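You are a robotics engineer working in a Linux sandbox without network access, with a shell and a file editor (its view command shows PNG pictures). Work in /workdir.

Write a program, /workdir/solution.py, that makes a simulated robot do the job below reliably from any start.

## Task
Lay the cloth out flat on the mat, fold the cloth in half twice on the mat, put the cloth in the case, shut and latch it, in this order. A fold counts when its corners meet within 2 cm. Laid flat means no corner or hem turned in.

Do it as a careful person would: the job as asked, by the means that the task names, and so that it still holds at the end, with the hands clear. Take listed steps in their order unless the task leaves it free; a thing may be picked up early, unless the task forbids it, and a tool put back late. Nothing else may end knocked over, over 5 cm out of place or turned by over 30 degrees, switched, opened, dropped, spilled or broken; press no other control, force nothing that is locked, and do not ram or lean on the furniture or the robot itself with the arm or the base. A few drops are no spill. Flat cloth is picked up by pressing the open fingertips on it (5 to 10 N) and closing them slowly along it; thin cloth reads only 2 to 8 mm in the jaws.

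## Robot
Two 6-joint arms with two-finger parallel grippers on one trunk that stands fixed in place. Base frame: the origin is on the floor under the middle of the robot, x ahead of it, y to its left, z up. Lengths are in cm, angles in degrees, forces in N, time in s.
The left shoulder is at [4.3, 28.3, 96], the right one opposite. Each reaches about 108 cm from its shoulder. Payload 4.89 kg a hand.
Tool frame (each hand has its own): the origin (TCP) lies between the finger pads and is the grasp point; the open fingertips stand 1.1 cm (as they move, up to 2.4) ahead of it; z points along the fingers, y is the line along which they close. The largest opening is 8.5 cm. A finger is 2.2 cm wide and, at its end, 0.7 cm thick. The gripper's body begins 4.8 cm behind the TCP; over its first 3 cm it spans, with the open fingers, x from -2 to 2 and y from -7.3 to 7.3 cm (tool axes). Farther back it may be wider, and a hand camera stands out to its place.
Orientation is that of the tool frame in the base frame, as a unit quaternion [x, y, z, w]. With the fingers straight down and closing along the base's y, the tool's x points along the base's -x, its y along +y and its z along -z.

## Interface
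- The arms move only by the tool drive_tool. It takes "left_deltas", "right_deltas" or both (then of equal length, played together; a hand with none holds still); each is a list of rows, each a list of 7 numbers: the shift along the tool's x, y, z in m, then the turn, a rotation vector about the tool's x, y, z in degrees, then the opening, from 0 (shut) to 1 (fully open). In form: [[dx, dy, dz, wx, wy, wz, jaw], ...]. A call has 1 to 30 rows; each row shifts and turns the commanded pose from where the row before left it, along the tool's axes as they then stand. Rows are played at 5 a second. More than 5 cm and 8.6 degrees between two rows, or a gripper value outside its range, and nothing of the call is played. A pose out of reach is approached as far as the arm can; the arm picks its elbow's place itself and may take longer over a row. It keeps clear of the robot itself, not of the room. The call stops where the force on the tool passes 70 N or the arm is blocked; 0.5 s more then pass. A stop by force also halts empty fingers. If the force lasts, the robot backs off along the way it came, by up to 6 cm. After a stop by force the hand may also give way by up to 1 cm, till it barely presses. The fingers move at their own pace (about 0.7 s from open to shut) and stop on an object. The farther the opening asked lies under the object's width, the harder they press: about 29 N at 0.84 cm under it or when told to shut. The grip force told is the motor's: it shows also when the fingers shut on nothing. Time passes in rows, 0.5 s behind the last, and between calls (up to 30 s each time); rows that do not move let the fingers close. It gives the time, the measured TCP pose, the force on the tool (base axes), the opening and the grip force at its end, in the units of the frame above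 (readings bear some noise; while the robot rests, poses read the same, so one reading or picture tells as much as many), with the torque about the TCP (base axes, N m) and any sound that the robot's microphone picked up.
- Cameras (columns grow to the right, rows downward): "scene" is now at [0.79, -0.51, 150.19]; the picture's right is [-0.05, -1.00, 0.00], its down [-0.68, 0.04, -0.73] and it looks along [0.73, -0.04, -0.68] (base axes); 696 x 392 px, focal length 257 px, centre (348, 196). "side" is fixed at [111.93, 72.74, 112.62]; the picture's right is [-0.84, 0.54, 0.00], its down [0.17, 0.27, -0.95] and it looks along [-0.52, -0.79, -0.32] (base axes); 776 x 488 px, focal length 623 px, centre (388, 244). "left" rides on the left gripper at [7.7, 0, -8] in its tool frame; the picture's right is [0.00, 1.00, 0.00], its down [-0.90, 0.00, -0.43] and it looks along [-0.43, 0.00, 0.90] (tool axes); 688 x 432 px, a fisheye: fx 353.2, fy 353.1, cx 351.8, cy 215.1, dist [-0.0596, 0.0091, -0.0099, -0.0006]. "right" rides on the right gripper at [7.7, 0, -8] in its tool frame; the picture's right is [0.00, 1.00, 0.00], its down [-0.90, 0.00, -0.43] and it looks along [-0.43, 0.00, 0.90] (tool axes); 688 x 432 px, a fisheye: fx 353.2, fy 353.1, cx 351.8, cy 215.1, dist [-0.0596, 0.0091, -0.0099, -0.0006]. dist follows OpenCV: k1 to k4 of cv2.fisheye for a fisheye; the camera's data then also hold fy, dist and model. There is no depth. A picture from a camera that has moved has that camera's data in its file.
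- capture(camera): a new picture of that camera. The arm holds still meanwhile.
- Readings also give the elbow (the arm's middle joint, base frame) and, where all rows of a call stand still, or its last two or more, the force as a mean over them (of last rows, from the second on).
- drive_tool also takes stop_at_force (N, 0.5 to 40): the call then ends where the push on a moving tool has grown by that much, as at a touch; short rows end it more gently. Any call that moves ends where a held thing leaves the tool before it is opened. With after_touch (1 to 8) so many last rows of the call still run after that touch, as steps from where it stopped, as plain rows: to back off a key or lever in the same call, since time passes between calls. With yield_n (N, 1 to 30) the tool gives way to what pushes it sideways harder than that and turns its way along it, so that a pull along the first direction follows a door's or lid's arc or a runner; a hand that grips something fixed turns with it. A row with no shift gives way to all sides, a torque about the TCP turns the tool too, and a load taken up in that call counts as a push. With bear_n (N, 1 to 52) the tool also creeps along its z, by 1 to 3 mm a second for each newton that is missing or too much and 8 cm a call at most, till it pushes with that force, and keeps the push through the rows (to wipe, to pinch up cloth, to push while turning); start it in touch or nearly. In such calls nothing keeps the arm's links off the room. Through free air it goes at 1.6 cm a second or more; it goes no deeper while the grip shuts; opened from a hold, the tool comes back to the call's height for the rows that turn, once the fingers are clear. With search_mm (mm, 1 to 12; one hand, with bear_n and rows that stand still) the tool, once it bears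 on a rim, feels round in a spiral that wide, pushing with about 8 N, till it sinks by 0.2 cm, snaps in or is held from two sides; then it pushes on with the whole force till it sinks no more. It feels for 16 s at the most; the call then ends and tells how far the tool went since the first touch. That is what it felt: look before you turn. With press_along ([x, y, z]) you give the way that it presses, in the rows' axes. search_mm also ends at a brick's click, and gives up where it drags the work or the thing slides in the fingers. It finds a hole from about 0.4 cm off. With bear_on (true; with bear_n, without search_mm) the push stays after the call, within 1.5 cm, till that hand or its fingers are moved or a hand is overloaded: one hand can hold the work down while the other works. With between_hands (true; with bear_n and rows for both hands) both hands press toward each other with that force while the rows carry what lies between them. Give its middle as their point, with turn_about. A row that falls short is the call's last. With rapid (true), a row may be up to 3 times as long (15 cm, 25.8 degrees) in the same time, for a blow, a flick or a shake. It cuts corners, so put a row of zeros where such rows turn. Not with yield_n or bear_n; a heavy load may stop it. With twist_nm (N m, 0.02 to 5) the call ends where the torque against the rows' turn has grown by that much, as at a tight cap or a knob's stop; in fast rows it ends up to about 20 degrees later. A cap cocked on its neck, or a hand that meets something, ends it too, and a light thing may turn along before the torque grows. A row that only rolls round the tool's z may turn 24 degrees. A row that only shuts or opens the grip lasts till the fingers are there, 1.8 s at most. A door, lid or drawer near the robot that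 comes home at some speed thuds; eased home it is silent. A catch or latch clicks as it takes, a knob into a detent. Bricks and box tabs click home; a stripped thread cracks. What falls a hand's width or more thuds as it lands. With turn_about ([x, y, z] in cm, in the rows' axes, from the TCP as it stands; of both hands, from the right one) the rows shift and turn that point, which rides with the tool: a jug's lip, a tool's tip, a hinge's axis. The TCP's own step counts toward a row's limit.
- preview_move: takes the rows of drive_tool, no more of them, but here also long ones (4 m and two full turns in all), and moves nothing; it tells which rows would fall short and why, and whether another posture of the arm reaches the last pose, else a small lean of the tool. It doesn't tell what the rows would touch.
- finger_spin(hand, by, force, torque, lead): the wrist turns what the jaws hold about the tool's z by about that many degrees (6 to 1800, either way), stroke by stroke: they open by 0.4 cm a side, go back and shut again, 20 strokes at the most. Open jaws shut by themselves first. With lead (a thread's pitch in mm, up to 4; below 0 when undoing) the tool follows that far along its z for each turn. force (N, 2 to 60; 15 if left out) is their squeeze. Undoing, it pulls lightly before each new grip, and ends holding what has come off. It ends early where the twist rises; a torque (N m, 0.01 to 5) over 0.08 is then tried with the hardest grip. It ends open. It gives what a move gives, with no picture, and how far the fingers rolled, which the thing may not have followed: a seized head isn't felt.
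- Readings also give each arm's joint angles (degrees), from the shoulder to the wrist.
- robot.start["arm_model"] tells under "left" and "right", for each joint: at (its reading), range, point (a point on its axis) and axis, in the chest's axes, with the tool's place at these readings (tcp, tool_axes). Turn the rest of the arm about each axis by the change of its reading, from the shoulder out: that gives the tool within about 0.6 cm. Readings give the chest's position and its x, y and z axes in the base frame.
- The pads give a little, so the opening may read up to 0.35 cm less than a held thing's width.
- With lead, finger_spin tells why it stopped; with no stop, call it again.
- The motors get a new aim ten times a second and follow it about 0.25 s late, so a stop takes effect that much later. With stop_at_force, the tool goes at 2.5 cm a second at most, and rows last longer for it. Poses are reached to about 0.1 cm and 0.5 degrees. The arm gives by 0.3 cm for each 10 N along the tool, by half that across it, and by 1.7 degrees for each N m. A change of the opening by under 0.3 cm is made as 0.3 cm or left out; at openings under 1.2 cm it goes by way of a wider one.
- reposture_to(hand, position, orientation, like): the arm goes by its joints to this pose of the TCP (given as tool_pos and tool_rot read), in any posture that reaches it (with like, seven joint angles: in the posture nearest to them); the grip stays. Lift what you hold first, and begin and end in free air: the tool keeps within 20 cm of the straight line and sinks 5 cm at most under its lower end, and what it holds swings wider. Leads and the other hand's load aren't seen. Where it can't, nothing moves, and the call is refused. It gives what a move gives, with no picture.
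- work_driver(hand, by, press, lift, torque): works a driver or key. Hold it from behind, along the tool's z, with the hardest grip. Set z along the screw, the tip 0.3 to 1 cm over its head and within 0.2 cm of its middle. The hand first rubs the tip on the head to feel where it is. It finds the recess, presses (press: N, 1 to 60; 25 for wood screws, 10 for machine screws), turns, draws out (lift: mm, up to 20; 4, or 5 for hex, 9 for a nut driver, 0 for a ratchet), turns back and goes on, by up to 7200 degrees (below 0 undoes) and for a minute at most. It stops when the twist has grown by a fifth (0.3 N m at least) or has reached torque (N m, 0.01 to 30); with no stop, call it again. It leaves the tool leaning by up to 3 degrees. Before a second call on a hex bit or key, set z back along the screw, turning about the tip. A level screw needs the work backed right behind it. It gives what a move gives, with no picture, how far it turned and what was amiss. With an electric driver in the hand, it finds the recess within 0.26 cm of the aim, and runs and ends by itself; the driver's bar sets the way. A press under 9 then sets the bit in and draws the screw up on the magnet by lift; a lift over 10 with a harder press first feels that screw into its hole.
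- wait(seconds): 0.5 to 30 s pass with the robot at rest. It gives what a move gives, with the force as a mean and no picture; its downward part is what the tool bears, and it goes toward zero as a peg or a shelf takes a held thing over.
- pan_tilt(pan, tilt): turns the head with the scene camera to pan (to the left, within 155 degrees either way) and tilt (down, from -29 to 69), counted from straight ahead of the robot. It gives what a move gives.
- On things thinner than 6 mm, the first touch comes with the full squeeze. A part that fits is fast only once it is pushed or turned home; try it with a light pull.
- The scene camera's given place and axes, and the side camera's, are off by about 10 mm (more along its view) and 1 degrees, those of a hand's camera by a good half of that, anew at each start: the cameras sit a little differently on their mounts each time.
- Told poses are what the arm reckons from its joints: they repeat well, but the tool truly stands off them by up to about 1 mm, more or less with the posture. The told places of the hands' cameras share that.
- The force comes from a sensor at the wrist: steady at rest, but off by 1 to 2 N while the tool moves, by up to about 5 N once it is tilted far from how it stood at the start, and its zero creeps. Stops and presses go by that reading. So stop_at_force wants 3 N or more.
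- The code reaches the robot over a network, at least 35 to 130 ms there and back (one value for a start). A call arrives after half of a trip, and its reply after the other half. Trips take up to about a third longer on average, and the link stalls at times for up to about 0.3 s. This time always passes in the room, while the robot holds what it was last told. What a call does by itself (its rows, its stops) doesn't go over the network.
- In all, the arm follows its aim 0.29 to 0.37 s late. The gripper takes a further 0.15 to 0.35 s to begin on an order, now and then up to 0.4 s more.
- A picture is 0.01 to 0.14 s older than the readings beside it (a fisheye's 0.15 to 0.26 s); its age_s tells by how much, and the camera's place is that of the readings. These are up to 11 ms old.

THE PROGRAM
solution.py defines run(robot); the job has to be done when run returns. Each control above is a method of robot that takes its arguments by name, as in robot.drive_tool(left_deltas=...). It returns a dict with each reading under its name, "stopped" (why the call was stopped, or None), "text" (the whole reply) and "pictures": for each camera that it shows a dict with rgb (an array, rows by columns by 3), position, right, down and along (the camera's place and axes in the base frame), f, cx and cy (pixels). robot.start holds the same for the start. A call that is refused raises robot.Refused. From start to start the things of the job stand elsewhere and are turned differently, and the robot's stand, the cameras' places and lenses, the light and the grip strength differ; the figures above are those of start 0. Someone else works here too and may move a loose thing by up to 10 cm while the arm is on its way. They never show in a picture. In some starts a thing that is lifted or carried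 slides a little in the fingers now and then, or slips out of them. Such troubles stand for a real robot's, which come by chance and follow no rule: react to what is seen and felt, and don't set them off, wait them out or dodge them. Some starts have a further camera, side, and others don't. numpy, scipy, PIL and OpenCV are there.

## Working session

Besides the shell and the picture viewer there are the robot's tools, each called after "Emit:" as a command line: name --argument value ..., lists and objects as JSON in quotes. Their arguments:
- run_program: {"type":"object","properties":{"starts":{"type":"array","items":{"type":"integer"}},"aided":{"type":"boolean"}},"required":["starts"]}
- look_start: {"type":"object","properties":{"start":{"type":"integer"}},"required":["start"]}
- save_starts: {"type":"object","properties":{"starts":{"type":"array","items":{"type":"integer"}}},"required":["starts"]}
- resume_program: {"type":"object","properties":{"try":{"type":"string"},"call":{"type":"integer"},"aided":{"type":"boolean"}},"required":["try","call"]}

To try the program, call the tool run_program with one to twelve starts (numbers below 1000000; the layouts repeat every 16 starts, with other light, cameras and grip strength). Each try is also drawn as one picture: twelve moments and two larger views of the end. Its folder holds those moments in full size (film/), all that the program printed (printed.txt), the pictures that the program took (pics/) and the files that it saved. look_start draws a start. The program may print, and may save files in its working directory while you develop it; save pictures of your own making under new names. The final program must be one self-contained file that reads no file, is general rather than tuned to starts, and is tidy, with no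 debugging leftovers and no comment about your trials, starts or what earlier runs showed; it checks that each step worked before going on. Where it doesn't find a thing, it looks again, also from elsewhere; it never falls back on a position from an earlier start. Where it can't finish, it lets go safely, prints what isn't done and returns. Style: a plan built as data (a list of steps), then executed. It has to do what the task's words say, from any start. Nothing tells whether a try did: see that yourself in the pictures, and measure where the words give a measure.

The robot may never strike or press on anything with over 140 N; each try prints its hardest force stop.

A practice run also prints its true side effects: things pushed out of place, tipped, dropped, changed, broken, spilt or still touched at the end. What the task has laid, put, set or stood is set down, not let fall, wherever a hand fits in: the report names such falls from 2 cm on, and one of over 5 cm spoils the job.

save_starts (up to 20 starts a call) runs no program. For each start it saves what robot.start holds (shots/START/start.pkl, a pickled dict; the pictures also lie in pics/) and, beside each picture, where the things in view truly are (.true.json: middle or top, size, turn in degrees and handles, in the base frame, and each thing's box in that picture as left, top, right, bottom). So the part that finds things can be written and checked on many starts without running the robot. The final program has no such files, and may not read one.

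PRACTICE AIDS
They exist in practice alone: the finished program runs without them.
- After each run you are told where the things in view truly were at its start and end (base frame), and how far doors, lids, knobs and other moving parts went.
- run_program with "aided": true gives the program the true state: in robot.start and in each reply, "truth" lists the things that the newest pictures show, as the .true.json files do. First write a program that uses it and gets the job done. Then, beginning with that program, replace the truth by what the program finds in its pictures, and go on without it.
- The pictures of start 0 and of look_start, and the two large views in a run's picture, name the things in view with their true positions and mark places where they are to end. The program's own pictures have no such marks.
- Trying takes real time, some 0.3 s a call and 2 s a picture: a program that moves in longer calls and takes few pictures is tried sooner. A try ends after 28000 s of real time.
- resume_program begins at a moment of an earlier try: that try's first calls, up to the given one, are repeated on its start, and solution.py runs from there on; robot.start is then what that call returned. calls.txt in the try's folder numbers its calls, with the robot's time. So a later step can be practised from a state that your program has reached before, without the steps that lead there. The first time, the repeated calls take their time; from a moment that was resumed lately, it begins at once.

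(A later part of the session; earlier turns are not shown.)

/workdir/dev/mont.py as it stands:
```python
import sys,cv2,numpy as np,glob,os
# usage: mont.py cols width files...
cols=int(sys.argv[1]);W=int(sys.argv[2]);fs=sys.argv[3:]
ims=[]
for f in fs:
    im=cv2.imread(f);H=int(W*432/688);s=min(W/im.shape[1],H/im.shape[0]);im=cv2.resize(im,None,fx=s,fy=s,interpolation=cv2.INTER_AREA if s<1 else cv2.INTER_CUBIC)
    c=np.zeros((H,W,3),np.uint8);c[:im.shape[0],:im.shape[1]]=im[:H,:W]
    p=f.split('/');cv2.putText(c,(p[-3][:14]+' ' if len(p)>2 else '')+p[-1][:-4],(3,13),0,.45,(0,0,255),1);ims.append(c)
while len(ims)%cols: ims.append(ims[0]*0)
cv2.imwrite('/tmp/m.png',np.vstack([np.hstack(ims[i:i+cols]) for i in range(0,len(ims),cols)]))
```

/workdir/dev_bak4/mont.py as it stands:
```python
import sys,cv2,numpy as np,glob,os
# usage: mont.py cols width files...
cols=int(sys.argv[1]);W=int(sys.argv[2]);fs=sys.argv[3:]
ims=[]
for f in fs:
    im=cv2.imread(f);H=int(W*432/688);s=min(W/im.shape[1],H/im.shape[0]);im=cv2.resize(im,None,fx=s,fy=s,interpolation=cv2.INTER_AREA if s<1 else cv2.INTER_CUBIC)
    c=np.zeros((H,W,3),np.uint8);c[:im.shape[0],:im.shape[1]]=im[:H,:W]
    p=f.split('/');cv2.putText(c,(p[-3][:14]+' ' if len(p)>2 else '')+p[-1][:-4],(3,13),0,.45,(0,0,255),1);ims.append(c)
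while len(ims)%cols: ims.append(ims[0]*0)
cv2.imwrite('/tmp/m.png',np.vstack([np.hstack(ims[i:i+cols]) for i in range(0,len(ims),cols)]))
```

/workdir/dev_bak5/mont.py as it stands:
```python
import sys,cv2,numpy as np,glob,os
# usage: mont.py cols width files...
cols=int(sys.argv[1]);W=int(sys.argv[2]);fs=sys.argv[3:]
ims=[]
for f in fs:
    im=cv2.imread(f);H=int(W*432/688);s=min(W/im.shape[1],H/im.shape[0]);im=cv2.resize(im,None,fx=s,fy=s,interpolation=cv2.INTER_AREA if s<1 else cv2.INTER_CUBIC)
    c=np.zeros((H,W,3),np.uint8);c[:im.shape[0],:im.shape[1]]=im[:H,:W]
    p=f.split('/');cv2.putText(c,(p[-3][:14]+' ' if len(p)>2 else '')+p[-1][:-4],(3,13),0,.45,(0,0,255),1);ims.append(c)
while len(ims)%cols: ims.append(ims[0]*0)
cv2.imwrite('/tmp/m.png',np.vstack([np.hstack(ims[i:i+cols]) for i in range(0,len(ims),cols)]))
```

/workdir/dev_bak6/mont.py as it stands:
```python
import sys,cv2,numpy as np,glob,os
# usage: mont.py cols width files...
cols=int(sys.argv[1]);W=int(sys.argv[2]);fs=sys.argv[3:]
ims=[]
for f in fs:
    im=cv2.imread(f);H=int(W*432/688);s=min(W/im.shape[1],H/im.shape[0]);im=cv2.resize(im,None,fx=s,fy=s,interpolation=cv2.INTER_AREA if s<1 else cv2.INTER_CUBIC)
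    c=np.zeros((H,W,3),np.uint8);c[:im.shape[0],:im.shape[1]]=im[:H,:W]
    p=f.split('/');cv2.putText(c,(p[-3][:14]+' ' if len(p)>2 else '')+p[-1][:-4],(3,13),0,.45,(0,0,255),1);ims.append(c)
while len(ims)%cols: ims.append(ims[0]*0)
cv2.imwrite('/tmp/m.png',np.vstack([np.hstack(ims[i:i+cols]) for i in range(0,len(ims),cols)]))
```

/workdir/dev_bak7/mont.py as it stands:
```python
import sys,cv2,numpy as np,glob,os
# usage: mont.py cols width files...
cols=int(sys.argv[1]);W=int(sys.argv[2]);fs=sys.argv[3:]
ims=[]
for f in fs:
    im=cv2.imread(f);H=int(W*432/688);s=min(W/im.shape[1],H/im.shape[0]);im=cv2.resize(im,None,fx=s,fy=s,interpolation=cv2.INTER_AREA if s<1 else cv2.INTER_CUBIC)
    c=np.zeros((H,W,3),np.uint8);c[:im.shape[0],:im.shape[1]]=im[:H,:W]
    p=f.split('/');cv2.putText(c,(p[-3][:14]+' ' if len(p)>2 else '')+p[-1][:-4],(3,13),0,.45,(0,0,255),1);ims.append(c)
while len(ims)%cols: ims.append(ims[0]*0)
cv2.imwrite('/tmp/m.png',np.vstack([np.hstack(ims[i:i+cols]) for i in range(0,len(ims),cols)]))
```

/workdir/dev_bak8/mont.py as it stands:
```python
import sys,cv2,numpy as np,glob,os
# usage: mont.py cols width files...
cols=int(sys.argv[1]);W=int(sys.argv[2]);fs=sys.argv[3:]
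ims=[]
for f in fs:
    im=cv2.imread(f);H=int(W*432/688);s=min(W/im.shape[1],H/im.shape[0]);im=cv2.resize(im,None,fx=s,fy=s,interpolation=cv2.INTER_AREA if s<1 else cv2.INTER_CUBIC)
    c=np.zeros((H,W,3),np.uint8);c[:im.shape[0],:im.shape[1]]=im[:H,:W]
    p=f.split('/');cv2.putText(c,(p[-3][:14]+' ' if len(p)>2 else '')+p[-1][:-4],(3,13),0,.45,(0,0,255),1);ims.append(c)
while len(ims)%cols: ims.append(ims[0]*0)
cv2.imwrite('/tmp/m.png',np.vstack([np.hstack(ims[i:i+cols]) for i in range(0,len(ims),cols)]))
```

```bash
cd /workdir/dev; cat p4_survey.py p9_case.py dbg.py e54.py
```

```text
# ---------------------------------------------------------------- the job

class Job:
    """The robot and what it knows of the table."""

    def __init__(self, robot):
        self.robot = robot
        self.hands = Hands(robot)
        self.eyes = Eyes(robot, self.hands)
        self.mat = None
        self.brink = None      # the table's near edge, as an x in the mat's axes
        self.case = None
        self.home = None       # where the case belongs
        self.side = 27.0       # the cloth's side, measured anew once it lies flat
        self.shape = None      # the cloth as last seen, as long as it has not been touched
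        self.setbacks = 0
        self.retries = 0       # setbacks since a step last succeeded

    @property
    def safe_z(self):
        """A height at which the fingertips pass over the open lid."""
        return (self.mat.z if self.mat else TABLE_GUESS) + 29

    def raised(self, hand_pose):
        """The upright pose at the safe height over a lower one."""
        return hand_pose if hand_pose[2] >= self.safe_z else pose(hand_pose, self.safe_z, hand_pose[3])

    def rise(self, *hands):
        z = self.safe_z
        low = {hand: self.raised(self.hands.pose(hand)) for hand in hands if self.hands.pose(hand)[2] < z - 0.5}
        if low:
            self.hands.go(low)

    def travel(self, goals, openings=None):
        """Bring hands to their goals by way of the safe height."""
        routes = {hand: [self.raised(self.hands.pose(hand)), self.raised(goal), goal] for hand, goal in goals.items()}
        self.hands.go(routes, openings=openings)

    def rest_pose(self, hand):
        return pose((50, 47 * SIDE[hand]), self.safe_z + 6)

    def rest(self, *hands):
        away = [hand for hand in hands if distance(self.hands.pose(hand), self.rest_pose(hand)) > 2]
        if away:
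            self.travel({hand: self.rest_pose(hand) for hand in away})

    def view_pose(self, point, height, yaw=0.0, lean=0.0):
        """A pose from which a point on the table shows in the part of the picture free of fingers."""
        back = (height + 10) * np.tan(np.radians(13 + lean)) - 7.7
        return pose(point - back * heading(yaw), self.mat.z + height, yaw, lean * heading(yaw))


def head_views(job):
    """Pictures of the head camera, each in another direction."""
    for pan, tilt in ((0, 42), (-20, 45), (20, 45), (0, 55)):
        job.robot.pan_tilt(pan=pan, tilt=tilt)
        yield job.eyes.look("scene")[0]


def survey_mat(job):
    """Find the mat, feel its height and calibrate the hand cameras on it."""
    hands = job.hands
    job.rest(*HANDS)
    hands.set_opening(dict.fromkeys(HANDS, 0))
    hands.wait(1)
    hands.empty = {hand: hands.width(hand) for hand in HANDS}
    hands.set_opening(dict.fromkeys(HANDS, FULL_OPENING))
    job.mat = next(filter(None, map(spot_mat, head_views(job))), None)
    if job.mat is None:
        raise Trouble("the mat is nowhere to be seen")
    views = []
    for hand in HANDS:
        for height, yaw, lean in ((40, 0, 0), (33, -75, 12), (30, 45, -5), (29, -25, 25)):
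            job.travel({hand: job.view_pose(job.mat.centre, height, yaw * SIDE[hand], lean)})
            views += job.eyes.look(hand)
        job.rest(hand)

    grid = Grid(job.mat.centre, 24, 0.5)
    bare = views[0].from_above(grid, job.mat.z) == MAT
    room = np.minimum(cv2.distanceTransform(bare.astype(np.uint8), cv2.DIST_L2, 3) * grid.cell, 6)
    room -= 0.1 * np.linalg.norm(grid.points - job.mat.place(-10, 8), axis=2)
    spot = grid.place(np.unravel_index(np.argmax(room), room.shape))
    job.travel({"left": pose(spot, job.mat.z + 3)}, {"left": 1.5})
    if not hands.touch({"left": shifted(hands.pose("left"), z=-7)}):
        raise Trouble("the mat was not felt")
    job.mat.z = hands.pose("left")[2]
    job.travel({"left": job.rest_pose("left")}, {"left": FULL_OPENING})
    job.mat, errors = calibrate(views, job.mat)
    job.eyes.error.update(errors)


def survey_brink(job):
    """Find the table's near edge, over which a hem can be taken by its faces."""
    near = job.mat.place(-job.mat.size[0] / 2, 0)
    job.travel({hand: job.view_pose(near + (0, 13 * SIDE[hand]), 30) for hand in HANDS},
               dict.fromkeys(HANDS, FULL_OPENING))
    job.brink = find_brink(job.eyes.look(*HANDS), job.mat)


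def find_case(job, free_lid=False):
    """Look at the case from two sides with the right hand's camera; search anew if it has gone."""
    def look_near(point):
        views = []
        for sideways, yaw in ((9, -25), (-7, 20)):
            job.travel({"right": job.view_pose(point + (0, sideways), 44, yaw, 4)},
                       None if "right" in job.hands.busy() else {"right": FULL_OPENING})
            views += job.eyes.look("right")
        return views

    def places():
        if job.case:
            yield job.case.centre
        job.rest(*(hand for hand in HANDS if hand not in job.hands.busy()))
        for view in head_views(job):
            yield spot_case(view, job.mat.z)

    for point in places():
        if point is None:
            continue
        views = look_near(point)
        case, share = fit_case(views, [job.case], free_lid) if job.case else (None, 0)
        if share < 0.7:
            lids = (LID_OPEN, 50, 0) if free_lid else (LID_OPEN,)
            guesses = [Case(point, yaw, job.mat.z - 0.1, lid) for yaw in range(0, 360, 45) for lid in lids]
            case, share = fit_case(views, guesses, free_lid)
        DBG.log("case", case, round(share, 2), "TRUE", DBG.truth.get("case"), DBG.truth.get("case lid", {}).get("now"))  #DBG
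        if share > 0.6:
            job.case = case
            return views
    raise Trouble("the case is nowhere to be seen")


# ---------------------------------------------------------------- handling the case

def case_is_in_place(job):
    """Whether the right hand's camera shows the case where it was last seen."""
    view = job.eyes.look("right")[0]
    rays = case_outline(view)
    share = np.mean(np.abs(case_misfit(job.case, [(view, rays)])) < 0.8) if len(rays) > 20 else 0.0
    DBG.log("in place?", round(share, 2), len(rays))  #DBG
    if share < 0.6: DBG.save("moved", view.picture["rgb"][:, :, ::-1])  #DBG
    return share >= 0.5


def check_case_in_place(job):
    if not case_is_in_place(job):
        raise Trouble("the case has been moved")


def carrying_route(job, goal):
    """Poses of the right hand, on a side wall, that take the case from its place to a goal."""
    case, arm = job.case, job.hands.arm["right"]
    turn = wrap(goal.yaw - case.yaw)
    options = []
    for turn in (turn, turn - np.copysign(360, turn)):
        shares = np.linspace(0, 1, 3 + int(abs(turn) / 15))
        cases = [replace(case, centre=case.centre + share * (goal.centre - case.centre), yaw=case.yaw + share * turn)
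                 for share in shares]
        for wall in (-1, 1):
            for front, flip in ((-1.0, 180), (1.0, 0)):
                route = [pose(stage.place(front, wall * (CASE_HALF - 0.15)), case.z + 3.0,
                              wrap(case.yaw + flip) + share * turn) for stage, share in zip(cases, shares)]
                if arm.can_follow(route):
                    room = min(arm.clearance(shifted(step, z=up), stage.lid_surface())
                               for step, stage in zip(route, cases) for up in (0, 6, 12))
                    options.append((min(room, 3) - abs(turn) / 200, room, route))
    DBG.log("carry options", [round(o[1], 1) for o in options])  #DBG
    if not options or max(option[1] for option in options) < 0:
        return None
    return max(options, key=lambda option: option[0])[2]


def move_case(job, goal):
    """Carry the open case by a side wall, just clear of the table, and set it down at the goal."""
    hands = job.hands
    for _ in range(4):
        if distance(job.case.centre, goal.centre) < 2.5 and abs(wrap(job.case.yaw - goal.yaw)) < 12:
            return
        halfway = replace(goal, yaw=job.case.yaw + wrap(goal.yaw - job.case.yaw) / 2)
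        stage, route = next(((stage, route) for stage in (goal, halfway) if (route := carrying_route(job, stage))),
                            (None, None))
        if route is None:
            raise Trouble("the hand cannot take the case")
        job.travel({"right": shifted(route[0], z=9)}, {"right": 5.0})
        check_case_in_place(job)
        hands.go({"right": shifted(route[0], z=4)}, openings={"right": 3.0})
        if hands.touch({"right": route[0]}, 5.0):
            raise Trouble("the fingers met the case's rim")
        job.home = job.home or job.case
        hands.set_opening({"right": 0})
        hands.go({"right": shifted(route[0], z=0.9)}, 4)
        if hands.holds("right"):
            hands.go({"right": [shifted(step, z=0.9) for step in route[1:]]}, 10)
            hands.touch({"right": route[-1]}, 8.0)
            job.case = replace(job.case, centre=stage.centre, yaw=stage.yaw)
        hands.set_opening({"right": 3.0})
        find_case(job)
    raise Trouble("the case did not get to its place")


def clear_mat(job):
    """Set the case aside, its lid turned away, so that the hands have room over the mat."""
    job.rest("left")
    find_case(job)
    move_case(job, replace(job.case, centre=job.mat.place(-5, -45), yaw=job.mat.yaw + 90))


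def return_case(job):
    """Put the case back where it stood."""
    job.rest("left")
    find_case(job, free_lid=True)
    move_case(job, job.home or job.case)


LID_GAP = 2.8                  # the jaws' opening round the lid


def lid_route(case, corner, swing, flip):
    """Poses with the jaws loosely round a front corner of the lid, from open to nearly shut.

    The hand leans ever more toward the given side, so that the lid rests on the lower finger.
    """
    outward = heading(case.yaw + corner * swing)
    route = []
    for angle in np.linspace(case.lid - 3.5, 3, 12):
        lean = np.radians(np.clip(92 - angle, 0, 48))
        along = np.append(-np.sin(lean) * outward, -np.cos(lean))
        spot = case.on_lid(LID_LENGTH - 1.4, corner * (CASE_HALF - 1.4), 0, angle)
        normal = case.on_lid(0, 0, 1, angle) - case.on_lid(0, 0, 0, angle)
        closing = unit(normal - (normal @ along) * along)
        axes = np.column_stack([np.cross(flip * closing, along), flip * closing, along])
        route.append(pose_of(spot + closing * LID_GAP / 2 - TIP * along, axes))
    route = np.array(route)
    route[:, 3] = np.degrees(np.unwrap(np.radians(route[:, 3])))
    return [*route, shifted(route[-1], *(3.5 * outward))]


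def shut_lid(job):
    """Tip the lid over and ease it down."""
    hands = job.hands
    find_case(job, free_lid=True)
    if job.case.lid > 70:
        routes = (lid_route(job.case, corner, swing, flip)
                  for swing in (0, 45, 90, 120) for corner in (-1, 1) for flip in (-1, 1))
        route = next(filter(hands.arm["right"].can_follow, routes), None)
        if route is None:
            raise Trouble("the lid is out of reach")
        job.travel({"right": shifted(route[0], z=5)}, {"right": LID_GAP})
        check_case_in_place(job)
        if hands.touch({"right": route[0]}):
            raise Trouble("the fingers met the lid's edge")
        hands.go({"right": route[1:-2]}, 10)
        hands.go({"right": route[-2:]}, 3)
        DBG.log("lid sounds", hands.heard("thud"))  #DBG
        job.case = replace(job.case, lid=0.0)
        find_case(job, free_lid=True)
    if job.case.lid > 5:
        raise Trouble("the lid is not shut")
    job.case = replace(job.case, lid=0.0)


def latch_is_shut(job):
    """Whether, seen from above, the yellow latch lies flat against the case's front."""
    case = job.case
    point = case.place(LATCH_FRONT + 1)[:2]
    yaw = wrap(case.yaw - 90, 180)
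    job.travel({"right": job.view_pose(point, 18, yaw)}, {"right": FULL_OPENING})
    view = job.eyes.look("right")[0]
    grid = Grid(point, 10, 0.1)
    yellow = grid.points[largest_patch(view.from_above(grid, case.z + LATCH_HEIGHT + 1) == YELLOW)]
    if len(yellow) < 50:
        raise Trouble("the latch is not where it was")
    reach = np.percentile((yellow - case.centre) @ heading(case.yaw), 99)
    DBG.log("latch reach", round(reach, 2), DBG.truth.get("case latch", {}).get("now")); DBG.top("latch", grid, case.z + LATCH_HEIGHT + 1, [view])  #DBG
    return reach < LATCH_FRONT + LATCH_LENGTH / 2


def shut_latch(job):
    """Sweep the shut fingers up along the latch's tip until it clicks home."""
    hands, arm = job.hands, job.hands.arm["right"]
    if latch_is_shut(job):
        return
    case = job.case
    yaw = wrap(case.yaw, 180)
    start = arm.within_reach(pose(case.place(LATCH_FRONT + LATCH_LENGTH + 2.4), case.z + 0.9, yaw), heading(yaw))
    start[:2] += 2 * np.radians(start[4:])
    inward = -heading(case.yaw)
    job.travel({"right": shifted(start, *-inward, z=8)}, {"right": 0})
    check_case_in_place(job)
    hands.go({"right": [shifted(start, *-inward), start]}, 6)
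    hands.trace({"right": [shifted(start, *(3.8 * inward), z=3.9)]}, 2)
    DBG.log("click", hands.heard("click"))  #DBG
    hands.go({"right": shifted(start, z=7)}, 8)
    find_case(job)
    if not latch_is_shut(job):
        raise Trouble("the latch did not take")


# ---------------------------------------------------------------- the plan

def withdraw(job):
    job.rest(*HANDS)


PLAN = [
    # what is to be done, how, and from which step to go on after a setback
    ("find the mat", survey_mat, survey_mat),
    ("find the table's edge", survey_brink, survey_brink),
    ("make room on the mat", clear_mat, clear_mat),
    ("lay the cloth out flat", spread_cloth, spread_cloth),
    ("fold the cloth once", fold_first, spread_cloth),
    ("fold the cloth again", fold_second, spread_cloth),
    ("put the cloth in the case", stow_cloth, spread_cloth),
    ("put the case back", return_case, return_case),
    ("shut the lid", shut_lid, shut_lid),
    ("latch the lid", shut_latch, shut_lid),
    ("bring the hands clear", withdraw, withdraw),
]
MOST_SETBACKS = 12


def release_safely(job):
    """Bring the free hands clear, lay whatever is still held on the mat, and let go."""
    hands = job.hands
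    for order in (-1, 1, -1):
        try:
            for hand in sorted(set(HANDS) - set(hands.busy()), key=lambda hand: order * hands.pose(hand)[2]):
                job.rest(hand)
            if hands.busy():
                lay_on_mat(job)
            return
        except (Trouble, job.robot.Refused) as trouble:
            print(f"While letting go: {trouble}.")
            DBG.log("RELEASE", trouble)  #DBG


def execute(job, index=0):
    """Work through the plan; after a setback, go on from the step that mends it."""
    actions = [action for _, action, _ in PLAN]
    while index < len(PLAN):
        name, action, mending = PLAN[index]
        DBG.state(job, str(index)); DBG.log("STEP", name)  #DBG
        if DBG.stop(index): return  #DBG
        try:
            action(job)
            index, job.retries = index + 1, 0
            index = DBG.next(index)  #DBG
        except (Trouble, job.robot.Refused) as trouble:
            print(f"Setback in '{name}': {trouble}.")
            DBG.log("TROUBLE", trouble)  #DBG
            job.setbacks += 1
            job.retries += 1
            index = actions.index(mending)
            release_safely(job)
            if job.setbacks > MOST_SETBACKS:
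                print("Not done: " + "; ".join(name for name, _, _ in PLAN[index:]) + ".")
                return
            if DBG.give_up(job.setbacks): return  #DBG
    DBG.cloth("end")  #DBG
    print("The cloth is folded and in the case, which is shut and latched.")


def run(robot):
    robot = DBG.wrap(robot)  #DBG
    execute(Job(robot))
import os, pickle, time
np.set_printoptions(precision=2, suppress=True, linewidth=200)
class TimeUp(Exception): pass
def pick():
    for i in range(999):
        try: os.close(os.open('/tmp/lock%d'%i,os.O_CREAT|os.O_EXCL)); return i
        except FileExistsError: pass
class _Debug:
    def __init__(s): s.f=None; s.n=0; s.views=[]; s.t=0; s.truth={}; s.t0=time.time(); s.calls=0
    def log(s,*a):
        if s.f is None: s.f=open('log.txt','w')
        print('[%d %.0fs]'%(s.calls,s.t),*a,file=s.f,flush=True)
    def drive(s,h,opt):
        r=h.reading; s.t=r['time_s']
        extra=[l for l in r['text'].split('\n') if any(w in l for w in ('sound','heard','click','thud','short'))]
        s.log('  drive',opt or '',' | '.join('%s %s w%.2f F%s'%(k[0],np.round(h.pose(k),1),h.width(k),np.round(h.force(k),1)) for k in HANDS),(r['stopped'] or '')[:90],extra or '')
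    def view(s,v):
        s.log('  view',v.camera,len(s.views)); s.views.append(v)
        if len(s.views)>12: s.views[-13]=None
        pickle.dump((v.camera,v.picture,v.tool_axes,v.position,v.axes,dict(s.truth)),open('view%03d.pkl'%(len(s.views)-1),'wb')) if s.keep else None
    keep=False
    def store(s,name,job,views):
        pickle.dump(dict(views=[(v.camera,v.picture,v.tool_axes,v.position,v.axes,v.kinds) for v in views],truth=dict(s.truth),mat=dict(job.mat.__dict__),case=dict(job.case.__dict__),side=job.side,brink=job.brink),open('%s_%d.pkl'%(name,s.calls),'wb'))
    def wrap(s,robot):
        class W:
            def __getattr__(w,k):
                a=getattr(robot,k)
                if k in('start','Refused'): return a
                def f(**kw):
                    if s.t>s.limit: s.log('TIME LIMIT'); raise TimeUp()
                    r=a(**kw); s.calls+=1
                    for t in r.get('truth') or []: s.truth.setdefault(t['name'],{}).update(t)
                    return r
                return f
        for t in robot.start.get('truth') or []: s.truth.setdefault(t['name'],{}).update(t)
        return W()
    def cloth(s,tag=''):
        t=s.truth.get('cloth')
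        if t: s.log('TRUE cloth',tag,t['own_corners'],'top',t['top_z'],s.gaps())
    def gaps(s):
        t=s.truth.get('cloth')
        if not t: return ''
        K=np.array(t['own_corners']); return 'd01,12,23,30,02,13=%s open %.2f'%(np.round([distance(K[a],K[b]) for a,b in((0,1),(1,2),(2,3),(3,0),(0,2),(1,3))],1),t['lies_open'])
    def save(s,name,img):
        s.n+=1; cv2.imwrite('d%03d_%s.jpg'%(s.n,name),img); s.log('  saved d%03d_%s'%(s.n,name))
    def top(s,name,grid,z,views,marks=(),lines=()):
        ims=[]
        for v in views:
            im=v.from_above(grid,z,np.ascontiguousarray(v.picture['rgb'][:,:,::-1]))
            px=lambda p:tuple(int(round(x)) for x in ((np.asarray(p[:2])-grid.origin)/grid.cell)[::-1])
            for l in lines: cv2.polylines(im,[np.array([px(p) for p in l])],True,(255,255,255),1)
            t=s.truth.get('cloth')
            if t:
                for p in t['own_corners']: cv2.circle(im,px(p),4,(0,255,0),1)
            for p in marks: cv2.drawMarker(im,px(p),(0,0,255),cv2.MARKER_CROSS,9,1)
            ims.append(im[::-1,::-1])
        s.save(name,np.hstack(ims))
    stop_at=99; most=99; limit=1e9
    loop=False
    def next(s,i): return 3 if s.loop and i==7 else i
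    def stop(s,i): return i>=s.stop_at
    def give_up(s,n): return n>=s.most
    def photo(s,job,cam=None):
        if cam: im=job.robot.capture(camera=cam)['pictures'][cam]['rgb'][60:,100:600,::-1]
        else:
            try:
                p=job.robot.capture(camera='side')['pictures']['side']; v=View('side',p); c=np.array(s.truth['cloth']['centre']) if 'cloth' in s.truth else np.append(job.mat.centre,80)
                x,y=np.clip(v.pixels(c).astype(int),(130,130),(640,355)); im=p['rgb'][y-130:y+130,x-130:x+130,::-1]
            except Exception: im=job.robot.capture(camera='scene')['pictures']['scene']['rgb'][20:320,190:500,::-1]
        s.save('photo',np.ascontiguousarray(im))
    def state(s,job,name):
        d={k:v for k,v in job.__dict__.items() if k not in('robot','hands','eyes','shape')}
        for k in('mat','case','home'):
            if d.get(k) is not None: d[k]=dict(d[k].__dict__)
        pickle.dump(dict(d=d,cast=job.eyes.cast,error=job.eyes.error,model=job.robot.start['arm_model'],opening=job.hands.opening,empty=job.hands.empty,calls=s.calls),open('state_%s_%d.pkl'%(name,s.calls),'wb'))
    def load(s,robot,path):
        st=pickle.load(open(path,'rb')); robot.start['arm_model']=st['model']; s.calls=st['calls']
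        if 'left_tool_pos' not in robot.start: robot.start.update(robot.wait(seconds=.5))
        job=Job(robot); job.__dict__.update(st['d'])
        for k,c in(('mat',Mat),('case',Case),('home',Case)):
            if st['d'].get(k) is not None: setattr(job,k,c(**st['d'][k]))
        job.eyes.cast,job.eyes.error=st['cast'],st['error']; job.hands.opening=st['opening']; job.hands.empty=st['empty']
        return job
DBG=_Debug()


def run(robot):
    DBG.limit=1100; DBG.loop=True
    try: execute(Job(DBG.wrap(robot)))
    except TimeUp: print('time up')
```

```bash
cd /workdir; cat /tmp/an11.py; python3 /tmp/an11.py 102
```

```text
# ply offsets in cloth axes (u along first crease to the open end, v from first crease to hems)
import re,sys,glob,numpy as np
from ast import literal_eval as L
np.set_printoptions(precision=1,suppress=True,floatmode='fixed',sign=' ')
AX={'released':[[-1,0],[0,-1]],'face':[[-1,0],[0,-1]],'laid':[[-1,0],[0,-1]],'towed':[[0,-1],[1,0]],'face2':[[0,-1],[1,0]],'stowed':[[0,1],[1,0]]}
rows=[]
for run in sys.argv[1].split(','):
  for d in sorted(glob.glob('runs/'+run+'_*')):
    H=None
    for l in open(d+'/log.txt'):
        if 'STEP lay' in l or 'TROUBLE' in l: H=None
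        if H is not None:
            m=re.search(r'places (\[.*?\]) (\[.*?\]) (\[.*?\])',l)
            if m: row['oh2' if 'towed' in row else 'oh']=m[3]
            m=re.search(r'SPREAD (\S+)',l)
            if m: row['e2' if 'towed' in row else 'e']=m[1]
            m=re.search(r'FACE (\[.*?\])',l)
            if m and 'towed' not in row: row['F']=row.get('F','')+m[1]
        m=re.search(r'TRUE cloth (.*?) (\[\[.*?\]\])',l)
        if not m: continue
        K=np.array(L(m[2])); t=m[1]
        if t=='pinched':
            left=np.argsort(-K[:,1])[:2]; right=np.argsort(-K[:,1])[2:]
            H=right[np.argsort(K[right,0])]; F=left[np.argsort(K[left,0])]; row={'n':run+'/'+d.split('start')[1]}; rows.append(row)
        if H is None: continue
        if t=='face' and 'towed' in row: t='face2'
        if t in AX:
            A=np.array(AX[t]); f=lambda v:A@v[:2]
            row[t]=(f(K[H[1]]-K[H[0]]),f(K[F[1]]-K[F[0]]),f(K[H].mean(0)-K[F].mean(0)),max(np.linalg.norm(a-b) for a in K for b in K))
for r in rows:
    if 'laid' not in r: continue
    print(r['n'],'oh',r.get('oh'),r.get('F'),'est',r.get('e'),'oh2',r.get('oh2'),'est2',r.get('e2'))
    for k in ('released','laid','towed','stowed'):
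        if k in r: print('      %-8s'%k,'H',r[k][0],'F',r[k][1],*(['H-F',r[k][2],'max %.1f'%r[k][3]] if k!='released' else []))
102/80 oh [2.7 2.3] [0.2, 0.24] est 1.77 oh2 [4.01] est2 1.35
      released H [-0.1  0.5] F [ 0.2  0.1]
      laid     H [-0.3  0.6] F [-0.3  0.0] H-F [-0.7  0.6] max 1.3
      towed    H [-0.4  0.4] F [-0.2  0.2] H-F [-0.6  0.6] max 1.3
      stowed   H [-0.5  0.5] F [-0.8  0.8] H-F [-0.4  0.2] max 1.4
102/80 oh [2.6  2.31] [0.2, 0.24] est 1.31 oh2 [4.8] est2 None
      released H [ 0.1  0.4] F [ 0.6 -0.2]
      laid     H [-0.1  0.4] F [-0.8 -0.2] H-F [-0.0  0.4] max 0.8
      towed    H [-0.1  0.1] F [-0.4  0.2] H-F [-0.6 -0.2] max 0.8
      stowed   H [ 0.9 -0.7] F [-5.1  1.5] H-F [  8.0 -11.5] max 17.0
102/81 oh [2.7 2.7] [0.19, 0.26] est 2.31 oh2 None est2 None
      released H [ 0.3  0.0] F [ 0.5  0.2]
      laid     H [ 0.5 -0.1] F [-0.8  1.5] H-F [-0.9  0.5] max 2.3
102/82 oh [2.5  1.81] [0.22, 0.22] est 1.2 oh2 [5.09] est2 None
      released H [ 0.2  0.3] F [ 0.7  0.5]
      laid     H [ 0.1  0.1] F [-0.5  0.1] H-F [-0.3  0.1] max 0.7
      towed    H [-0.2  0.1] F [-0.2  0.3] H-F [-0.7 -0.3] max 1.0
102/83 oh [3.  3.6] [0.24, 0.24] est 1.84 oh2 [4.2] est2 None
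      released H [ 0.4 -0.6] F [-0.5  0.0]
      laid     H [-0.8 -0.7] F [-0.6  0.1] H-F [ 0.8 -0.1] max 1.5
      towed    H [-0.9 -0.7] F [-0.3  0.3] H-F [ 0.3 -0.5] max 1.1
      stowed   H [-0.9 -0.3] F [ 0.0  1.4] H-F [12.9 -7.2] max 16.1
102/84 oh [2.2 2.4] [0.2, 0.24] est 1.39 oh2 [3.6] est2 2.38
      released H [ 1.1  0.3] F [ 1.7  0.4]
      laid     H [ 0.2  0.1] F [-0.8 -0.2] H-F [ 0.2  0.4] max 1.2
      towed    H [ 0.1 -0.1] F [-0.6  0.4] H-F [-0.2  0.0] max 0.9
      stowed   H [ 0.4 -0.2] F [-1.6  1.0] H-F [ 0.5 -0.4] max 1.9
102/85 oh [2.7 2.8] [0.24, 0.24] est 1.29 oh2 [4.6] est2 None
      released H [ 0.1  0.0] F [ 0.6  0.0]
      laid     H [-0.6  0.0] F [-0.4 -0.1] H-F [-0.3  0.7] max 1.1
      towed    H [-1.2  0.0] F [ 0.0  0.3] H-F [-0.7  0.2] max 1.4
102/85 oh [2.8 2.7] [0.24, 0.24] est 1.9 oh2 [1.7] est2 None
      released H [ 0.3  0.1] F [ 0.5  0.2]
      laid     H [-0.8  0.0] F [-4.1  0.6] H-F [ 1.4 -0.1] max 4.1
      towed    H [-1.0 -0.3] F [-2.6  0.9] H-F [ 0.5 -0.9] max 2.8
      stowed   H [-1.1 -0.2] F [-2.5  0.9] H-F [ 1.4 -2.0] max 4.1
102/86 oh [2.7 3.1] [0.2, 0.2] est 2.01 oh2 None est2 None
      released H [ 0.5  0.1] F [ 0.3  0.1]
      laid     H [-0.7 -0.1] F [-0.8  0.4] H-F [-0.4  0.1] max 1.6
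102/86 oh [1.9 2.4] [0.23, 0.23] est 1.38 oh2 [3.6] est2 3.27
      released H [ 2.1  1.1] F [ 0.9  0.1]
      laid     H [ 0.7  1.2] F [-0.4 -0.3] H-F [-0.7 -0.8] max 2.3
      towed    H [ 0.5  0.8] F [-0.3  0.1] H-F [-0.9 -1.1] max 2.2
      stowed   H [ 0.9  0.6] F [-2.4  2.0] H-F [ 1.0 -1.2] max 3.5
102/87 oh [2.7 3. ] [0.2, 0.2] est 1.07 oh2 [3.3] est2 None
      released H [ 0.2  0.8] F [ 0.8  0.2]
      laid     H [-0.2  0.7] F [-0.5 -0.1] H-F [-0.1  0.1] max 0.7
      towed    H [-0.5  0.6] F [-0.4  0.0] H-F [-0.2 -0.2] max 0.8
      stowed   H [-0.3  0.2] F [-6.3  2.4] H-F [ 2.8 -1.3] max 7.1
102/87 oh [2.3 3.6] [0.28, 0.2] est 1.54 oh2 None est2 None
      released H [-0.3  2.2] F [ 0.1  0.1]
      laid     H [-0.4  2.5] F [-0.1 -0.1] H-F [ 0.1 -1.3] max 2.6
102/89 oh [2.5 2.7] [0.24, 0.2] est 1.6 oh2 None est2 None
      released H [ 1.2  0.5] F [ 1.8 -0.3]
      laid     H [ 0.0  0.7] F [-1.1 -0.2] H-F [ 0.1  0.2] max 1.1
102/90 oh [3.3 4. ] [0.2, 0.2] est 2.09 oh2 None est2 None
      released H [ 2.3  2.2] F [ 0.7  0.0]
      laid     H [ 1.4  2.4] F [-0.2 -0.2] H-F [-1.8 -0.5] max 3.2
102/92 oh [2.8 2.9] [0.2, 0.2] est 1.14 oh2 [4.2] est2 2.02
      released H [-0.1  0.2] F [ 0.3 -0.3]
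      laid     H [-0.5  0.0] F [-0.2 -0.3] H-F [-0.2  0.6] max 0.9
      towed    H [-0.5  0.0] F [-0.2  0.1] H-F [-0.3  0.1] max 0.8
      stowed   H [-0.5 -0.1] F [-0.7  0.7] H-F [-0.0 -0.2] max 1.0
```

```bash
cd /workdir; for s in 86 87 90 92; do echo == $s; grep -A40 "TRUE cloth pinched" runs/102_start$s/log.txt | grep -v "  view\|drive\|landed\|halves" | grep "TRUE cloth \(lifted\|turned\|down\|drawn\|released\|fold 1\)\|saved" | cut -c1-190 | tail -19; done
```

```text
== 86
[262 535s]   saved d039_brink
[403 839s]   saved d065_pinched
[403 839s]   saved d066_pinched
[404 843s] TRUE cloth lifted [[80.5, -13.3, 76.4], [78.6, -13.0, 76.0], [79.1, 14.1, 76.3], [79.1, 13.1, 76.4]] top 89.5 d01,12,23,30,02,13=[ 2.  27.1  1.  26.4 27.4 26.1] open 0.08
[405 843s]   saved d067_photo
[407 846s]   saved d068_photo
[409 851s] TRUE cloth fold 1 [[69.8, -13.6, 74.3], [69.8, -13.4, 75.3], [69.5, 14.0, 74.6], [69.9, 13.8, 74.5]] top 76.4 d01,12,23,30,02,13=[ 1.  27.4  0.5 27.4 27.6 27.2] open 0.46
[410 851s]   saved d069_photo
[411 856s] TRUE cloth lifted [[80.7, -13.5, 76.1], [78.9, -13.2, 75.9], [78.2, 14.0, 76.2], [80.1, 13.1, 76.3]] top 89.5 d01,12,23,30,02,13=[ 1.8 27.2  2.1 26.6 27.6 26.3] open 0.10
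[412 856s]   saved d070_photo
[413 860s] TRUE cloth turned [[58.7, -2.6, 75.8], [59.6, -0.1, 75.8], [86.4, -2.9, 75.7], [85.3, -2.7, 75.9]] top 89.1 d01,12,23,30,02,13=[ 2.7 26.9  1.1 26.6 27.7 25.8] open 0.10
[414 860s]   saved d071_photo
[415 864s] TRUE cloth down [[58.8, 0.3, 74.7], [60.5, 2.3, 74.1], [86.5, 0.2, 74.3], [85.6, 0.1, 74.3]] top 76.6 d01,12,23,30,02,13=[ 2.7 26.1  0.9 26.8 27.7 25.2] open 0.47
[416 864s]   saved d072_photo
[417 867s] TRUE cloth drawn [[55.8, 4.4, 73.5], [57.8, 5.6, 72.4], [83.6, 4.3, 74.3], [82.7, 4.2, 74.3]] top 76.5 d01,12,23,30,02,13=[ 2.6 25.9  0.9 26.9 27.8 25. ] open 0.49
[419 871s] TRUE cloth released [[55.8, 4.5, 73.4], [57.9, 5.6, 72.4], [83.6, 4.3, 74.3], [82.7, 4.2, 74.3]] top 75.3 d01,12,23,30,02,13=[ 2.6 25.8  0.9 26.9 27.8 24.9] open 0.51
[420 871s]   saved d073_photo
[427 886s]   saved d074_brink
[427 886s]   saved d075_brink
== 87
[238 501s]   saved d033_brink
[423 890s]   saved d065_pinched
[423 890s]   saved d066_pinched
[424 895s] TRUE cloth lifted [[79.3, -4.7, 75.9], [79.8, -31.7, 76.7], [79.9, -32.1, 76.2], [79.5, -5.5, 76.5]] top 89.9 d01,12,23,30,02,13=[27.   0.6 26.6  1.  27.4 26.2] open 0.08
[425 895s]   saved d067_photo
[427 898s]   saved d068_photo
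[429 903s] TRUE cloth fold 1 [[69.7, -2.2, 75.0], [69.8, -29.6, 74.3], [70.0, -29.8, 74.3], [70.0, -2.5, 74.8]] top 77.0 d01,12,23,30,02,13=[27.4  0.3 27.3  0.5 27.6 27.1] open 0.46
[430 903s]   saved d069_photo
[431 908s] TRUE cloth lifted [[78.6, -2.3, 76.0], [79.7, -29.3, 76.7], [79.8, -29.8, 76.2], [79.7, -2.9, 76.4]] top 89.9 d01,12,23,30,02,13=[27.   0.7 26.9  1.3 27.5 26.4] open 0.10
[432 908s]   saved d070_photo
[433 912s] TRUE cloth turned [[86.2, -2.1, 75.6], [59.3, -2.0, 76.3], [59.0, -2.5, 75.6], [85.5, -2.9, 76.0]] top 89.4 d01,12,23,30,02,13=[26.9  0.9 26.5  1.1 27.2 26.2] open 0.09
[434 912s]   saved d071_photo
[435 916s] TRUE cloth down [[85.8, 0.7, 74.1], [58.3, 2.7, 74.1], [58.3, 0.5, 74.1], [85.5, 0.4, 74.1]] top 76.9 d01,12,23,30,02,13=[27.6  2.2 27.2  0.4 27.5 27.3] open 0.48
[436 916s]   saved d072_photo
[437 919s] TRUE cloth drawn [[82.7, 4.5, 74.1], [55.9, 6.8, 72.2], [56.1, 4.5, 71.9], [82.5, 4.3, 74.1]] top 76.8 d01,12,23,30,02,13=[27.   2.3 26.5  0.3 26.7 26.8] open 0.47
[439 923s] TRUE cloth released [[82.6, 4.5, 74.1], [56.1, 6.9, 71.9], [56.4, 4.7, 71.5], [82.5, 4.4, 74.1]] top 76.2 d01,12,23,30,02,13=[26.7  2.3 26.2  0.1 26.3 26.6] open 0.49
[440 923s]   saved d073_photo
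[447 938s]   saved d074_brink
[447 938s]   saved d075_brink
== 90
[262 571s]   saved d030_pinched
[262 571s]   saved d031_pinched
[263 575s] TRUE cloth lifted [[84.7, -19.0, 76.2], [83.4, -18.3, 76.4], [85.2, 9.1, 75.9], [85.3, 8.3, 76.1]] top 89.8 d01,12,23,30,02,13=[ 1.5 27.5  0.8 27.3 28.1 26.7] open 0.11
[264 575s]   saved d032_photo
[266 578s]   saved d033_photo
[268 583s] TRUE cloth fold 1 [[75.0, -17.5, 74.5], [74.9, -16.7, 75.1], [74.5, 10.8, 74.4], [74.7, 10.2, 74.3]] top 76.9 d01,12,23,30,02,13=[ 1.  27.5  0.6 27.7 28.3 26.9] open 0.49
[269 583s]   saved d034_photo
[270 588s] TRUE cloth lifted [[86.0, -17.5, 76.2], [84.6, -16.7, 76.3], [85.6, 10.7, 76.0], [85.6, 9.9, 76.0]] top 89.7 d01,12,23,30,02,13=[ 1.6 27.4  0.8 27.4 28.2 26.6] open 0.11
[271 588s]   saved d035_photo
[272 592s] TRUE cloth turned [[63.5, 1.3, 75.4], [64.6, 4.3, 75.8], [91.7, 1.3, 75.8], [90.8, 1.3, 75.8]] top 89.4 d01,12,23,30,02,13=[ 3.2 27.3  0.9 27.3 28.2 26.4] open 0.11
[273 592s]   saved d036_photo
[274 596s] TRUE cloth down [[62.9, 5.1, 73.9], [64.9, 7.6, 74.1], [90.9, 4.9, 74.3], [90.1, 4.9, 74.4]] top 76.9 d01,12,23,30,02,13=[ 3.2 26.1  0.8 27.2 28.  25.3] open 0.49
[275 596s]   saved d037_photo
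[276 598s] TRUE cloth drawn [[60.5, 9.5, 71.8], [62.7, 11.9, 71.7], [87.7, 9.0, 74.3], [87.0, 8.9, 74.4]] top 76.8 d01,12,23,30,02,13=[ 3.3 25.3  0.7 26.6 27.3 24.6] open 0.48
[278 603s] TRUE cloth released [[61.1, 9.9, 71.2], [63.4, 12.1, 71.4], [87.4, 8.9, 74.3], [86.7, 8.9, 74.4]] top 75.2 d01,12,23,30,02,13=[ 3.2 24.4  0.7 25.8 26.5 23.7] open 0.49
[279 603s]   saved d038_photo
[286 619s]   saved d039_brink
[286 619s]   saved d040_brink
== 92
[275 571s]   saved d035_pinched
[275 571s]   saved d036_pinched
[276 575s] TRUE cloth lifted [[79.5, -3.9, 75.9], [79.8, -3.3, 76.0], [79.3, 23.7, 76.4], [78.5, 23.7, 76.0]] top 89.7 d01,12,23,30,02,13=[ 0.7 27.   0.9 27.6 27.6 27. ] open 0.09
[277 575s]   saved d037_photo
[279 578s]   saved d038_photo
[281 584s] TRUE cloth fold 1 [[69.5, -5.0, 74.3], [69.6, -4.4, 74.3], [70.3, 22.8, 74.4], [69.5, 22.7, 74.6]] top 76.7 d01,12,23,30,02,13=[ 0.6 27.2  0.8 27.7 27.8 27.1] open 0.48
[282 584s]   saved d039_photo
[283 589s] TRUE cloth lifted [[80.4, -5.0, 76.0], [80.4, -4.5, 76.0], [79.8, 22.6, 76.4], [78.9, 22.6, 76.0]] top 89.7 d01,12,23,30,02,13=[ 0.5 27.1  1.  27.6 27.6 27.1] open 0.09
[284 589s]   saved d040_photo
[285 593s] TRUE cloth turned [[58.9, -3.5, 75.5], [59.4, -3.9, 75.5], [86.4, -3.5, 76.0], [86.5, -2.8, 75.6]] top 89.3 d01,12,23,30,02,13=[ 0.6 27.   0.8 27.6 27.5 27.1] open 0.11
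[286 593s]   saved d041_photo
[287 596s] TRUE cloth down [[58.6, 0.1, 74.1], [59.0, 0.0, 74.1], [86.2, 0.2, 74.4], [86.4, 0.0, 74.3]] top 76.8 d01,12,23,30,02,13=[ 0.4 27.2  0.3 27.8 27.6 27.4] open 0.50
[288 596s]   saved d042_photo
[289 599s] TRUE cloth drawn [[55.6, 4.4, 73.3], [56.0, 4.2, 73.5], [83.1, 4.2, 74.4], [83.4, 4.0, 74.3]] top 76.8 d01,12,23,30,02,13=[ 0.5 27.1  0.4 27.8 27.5 27.4] open 0.48
[291 603s] TRUE cloth released [[56.1, 4.3, 72.4], [56.2, 4.1, 73.1], [83.1, 4.3, 74.4], [83.4, 4.0, 74.3]] top 75.3 d01,12,23,30,02,13=[ 0.7 26.9  0.4 27.4 27.1 27.2] open 0.49
[292 603s]   saved d043_photo
[299 618s]   saved d044_brink
[299 618s]   saved d045_brink
```

```bash
cd /workdir/runs; python3 ../dev/mont.py 5 380 102_start86/d0{69,70,71,72,73}_photo.jpg 102_start87/d0{69,70,71,72,73}_photo.jpg 102_start90/d0{34,35,36,37,38}_photo.jpg 102_start92/d0{39,40,41,42,43}_photo.jpg
```

```text
(no output)
```

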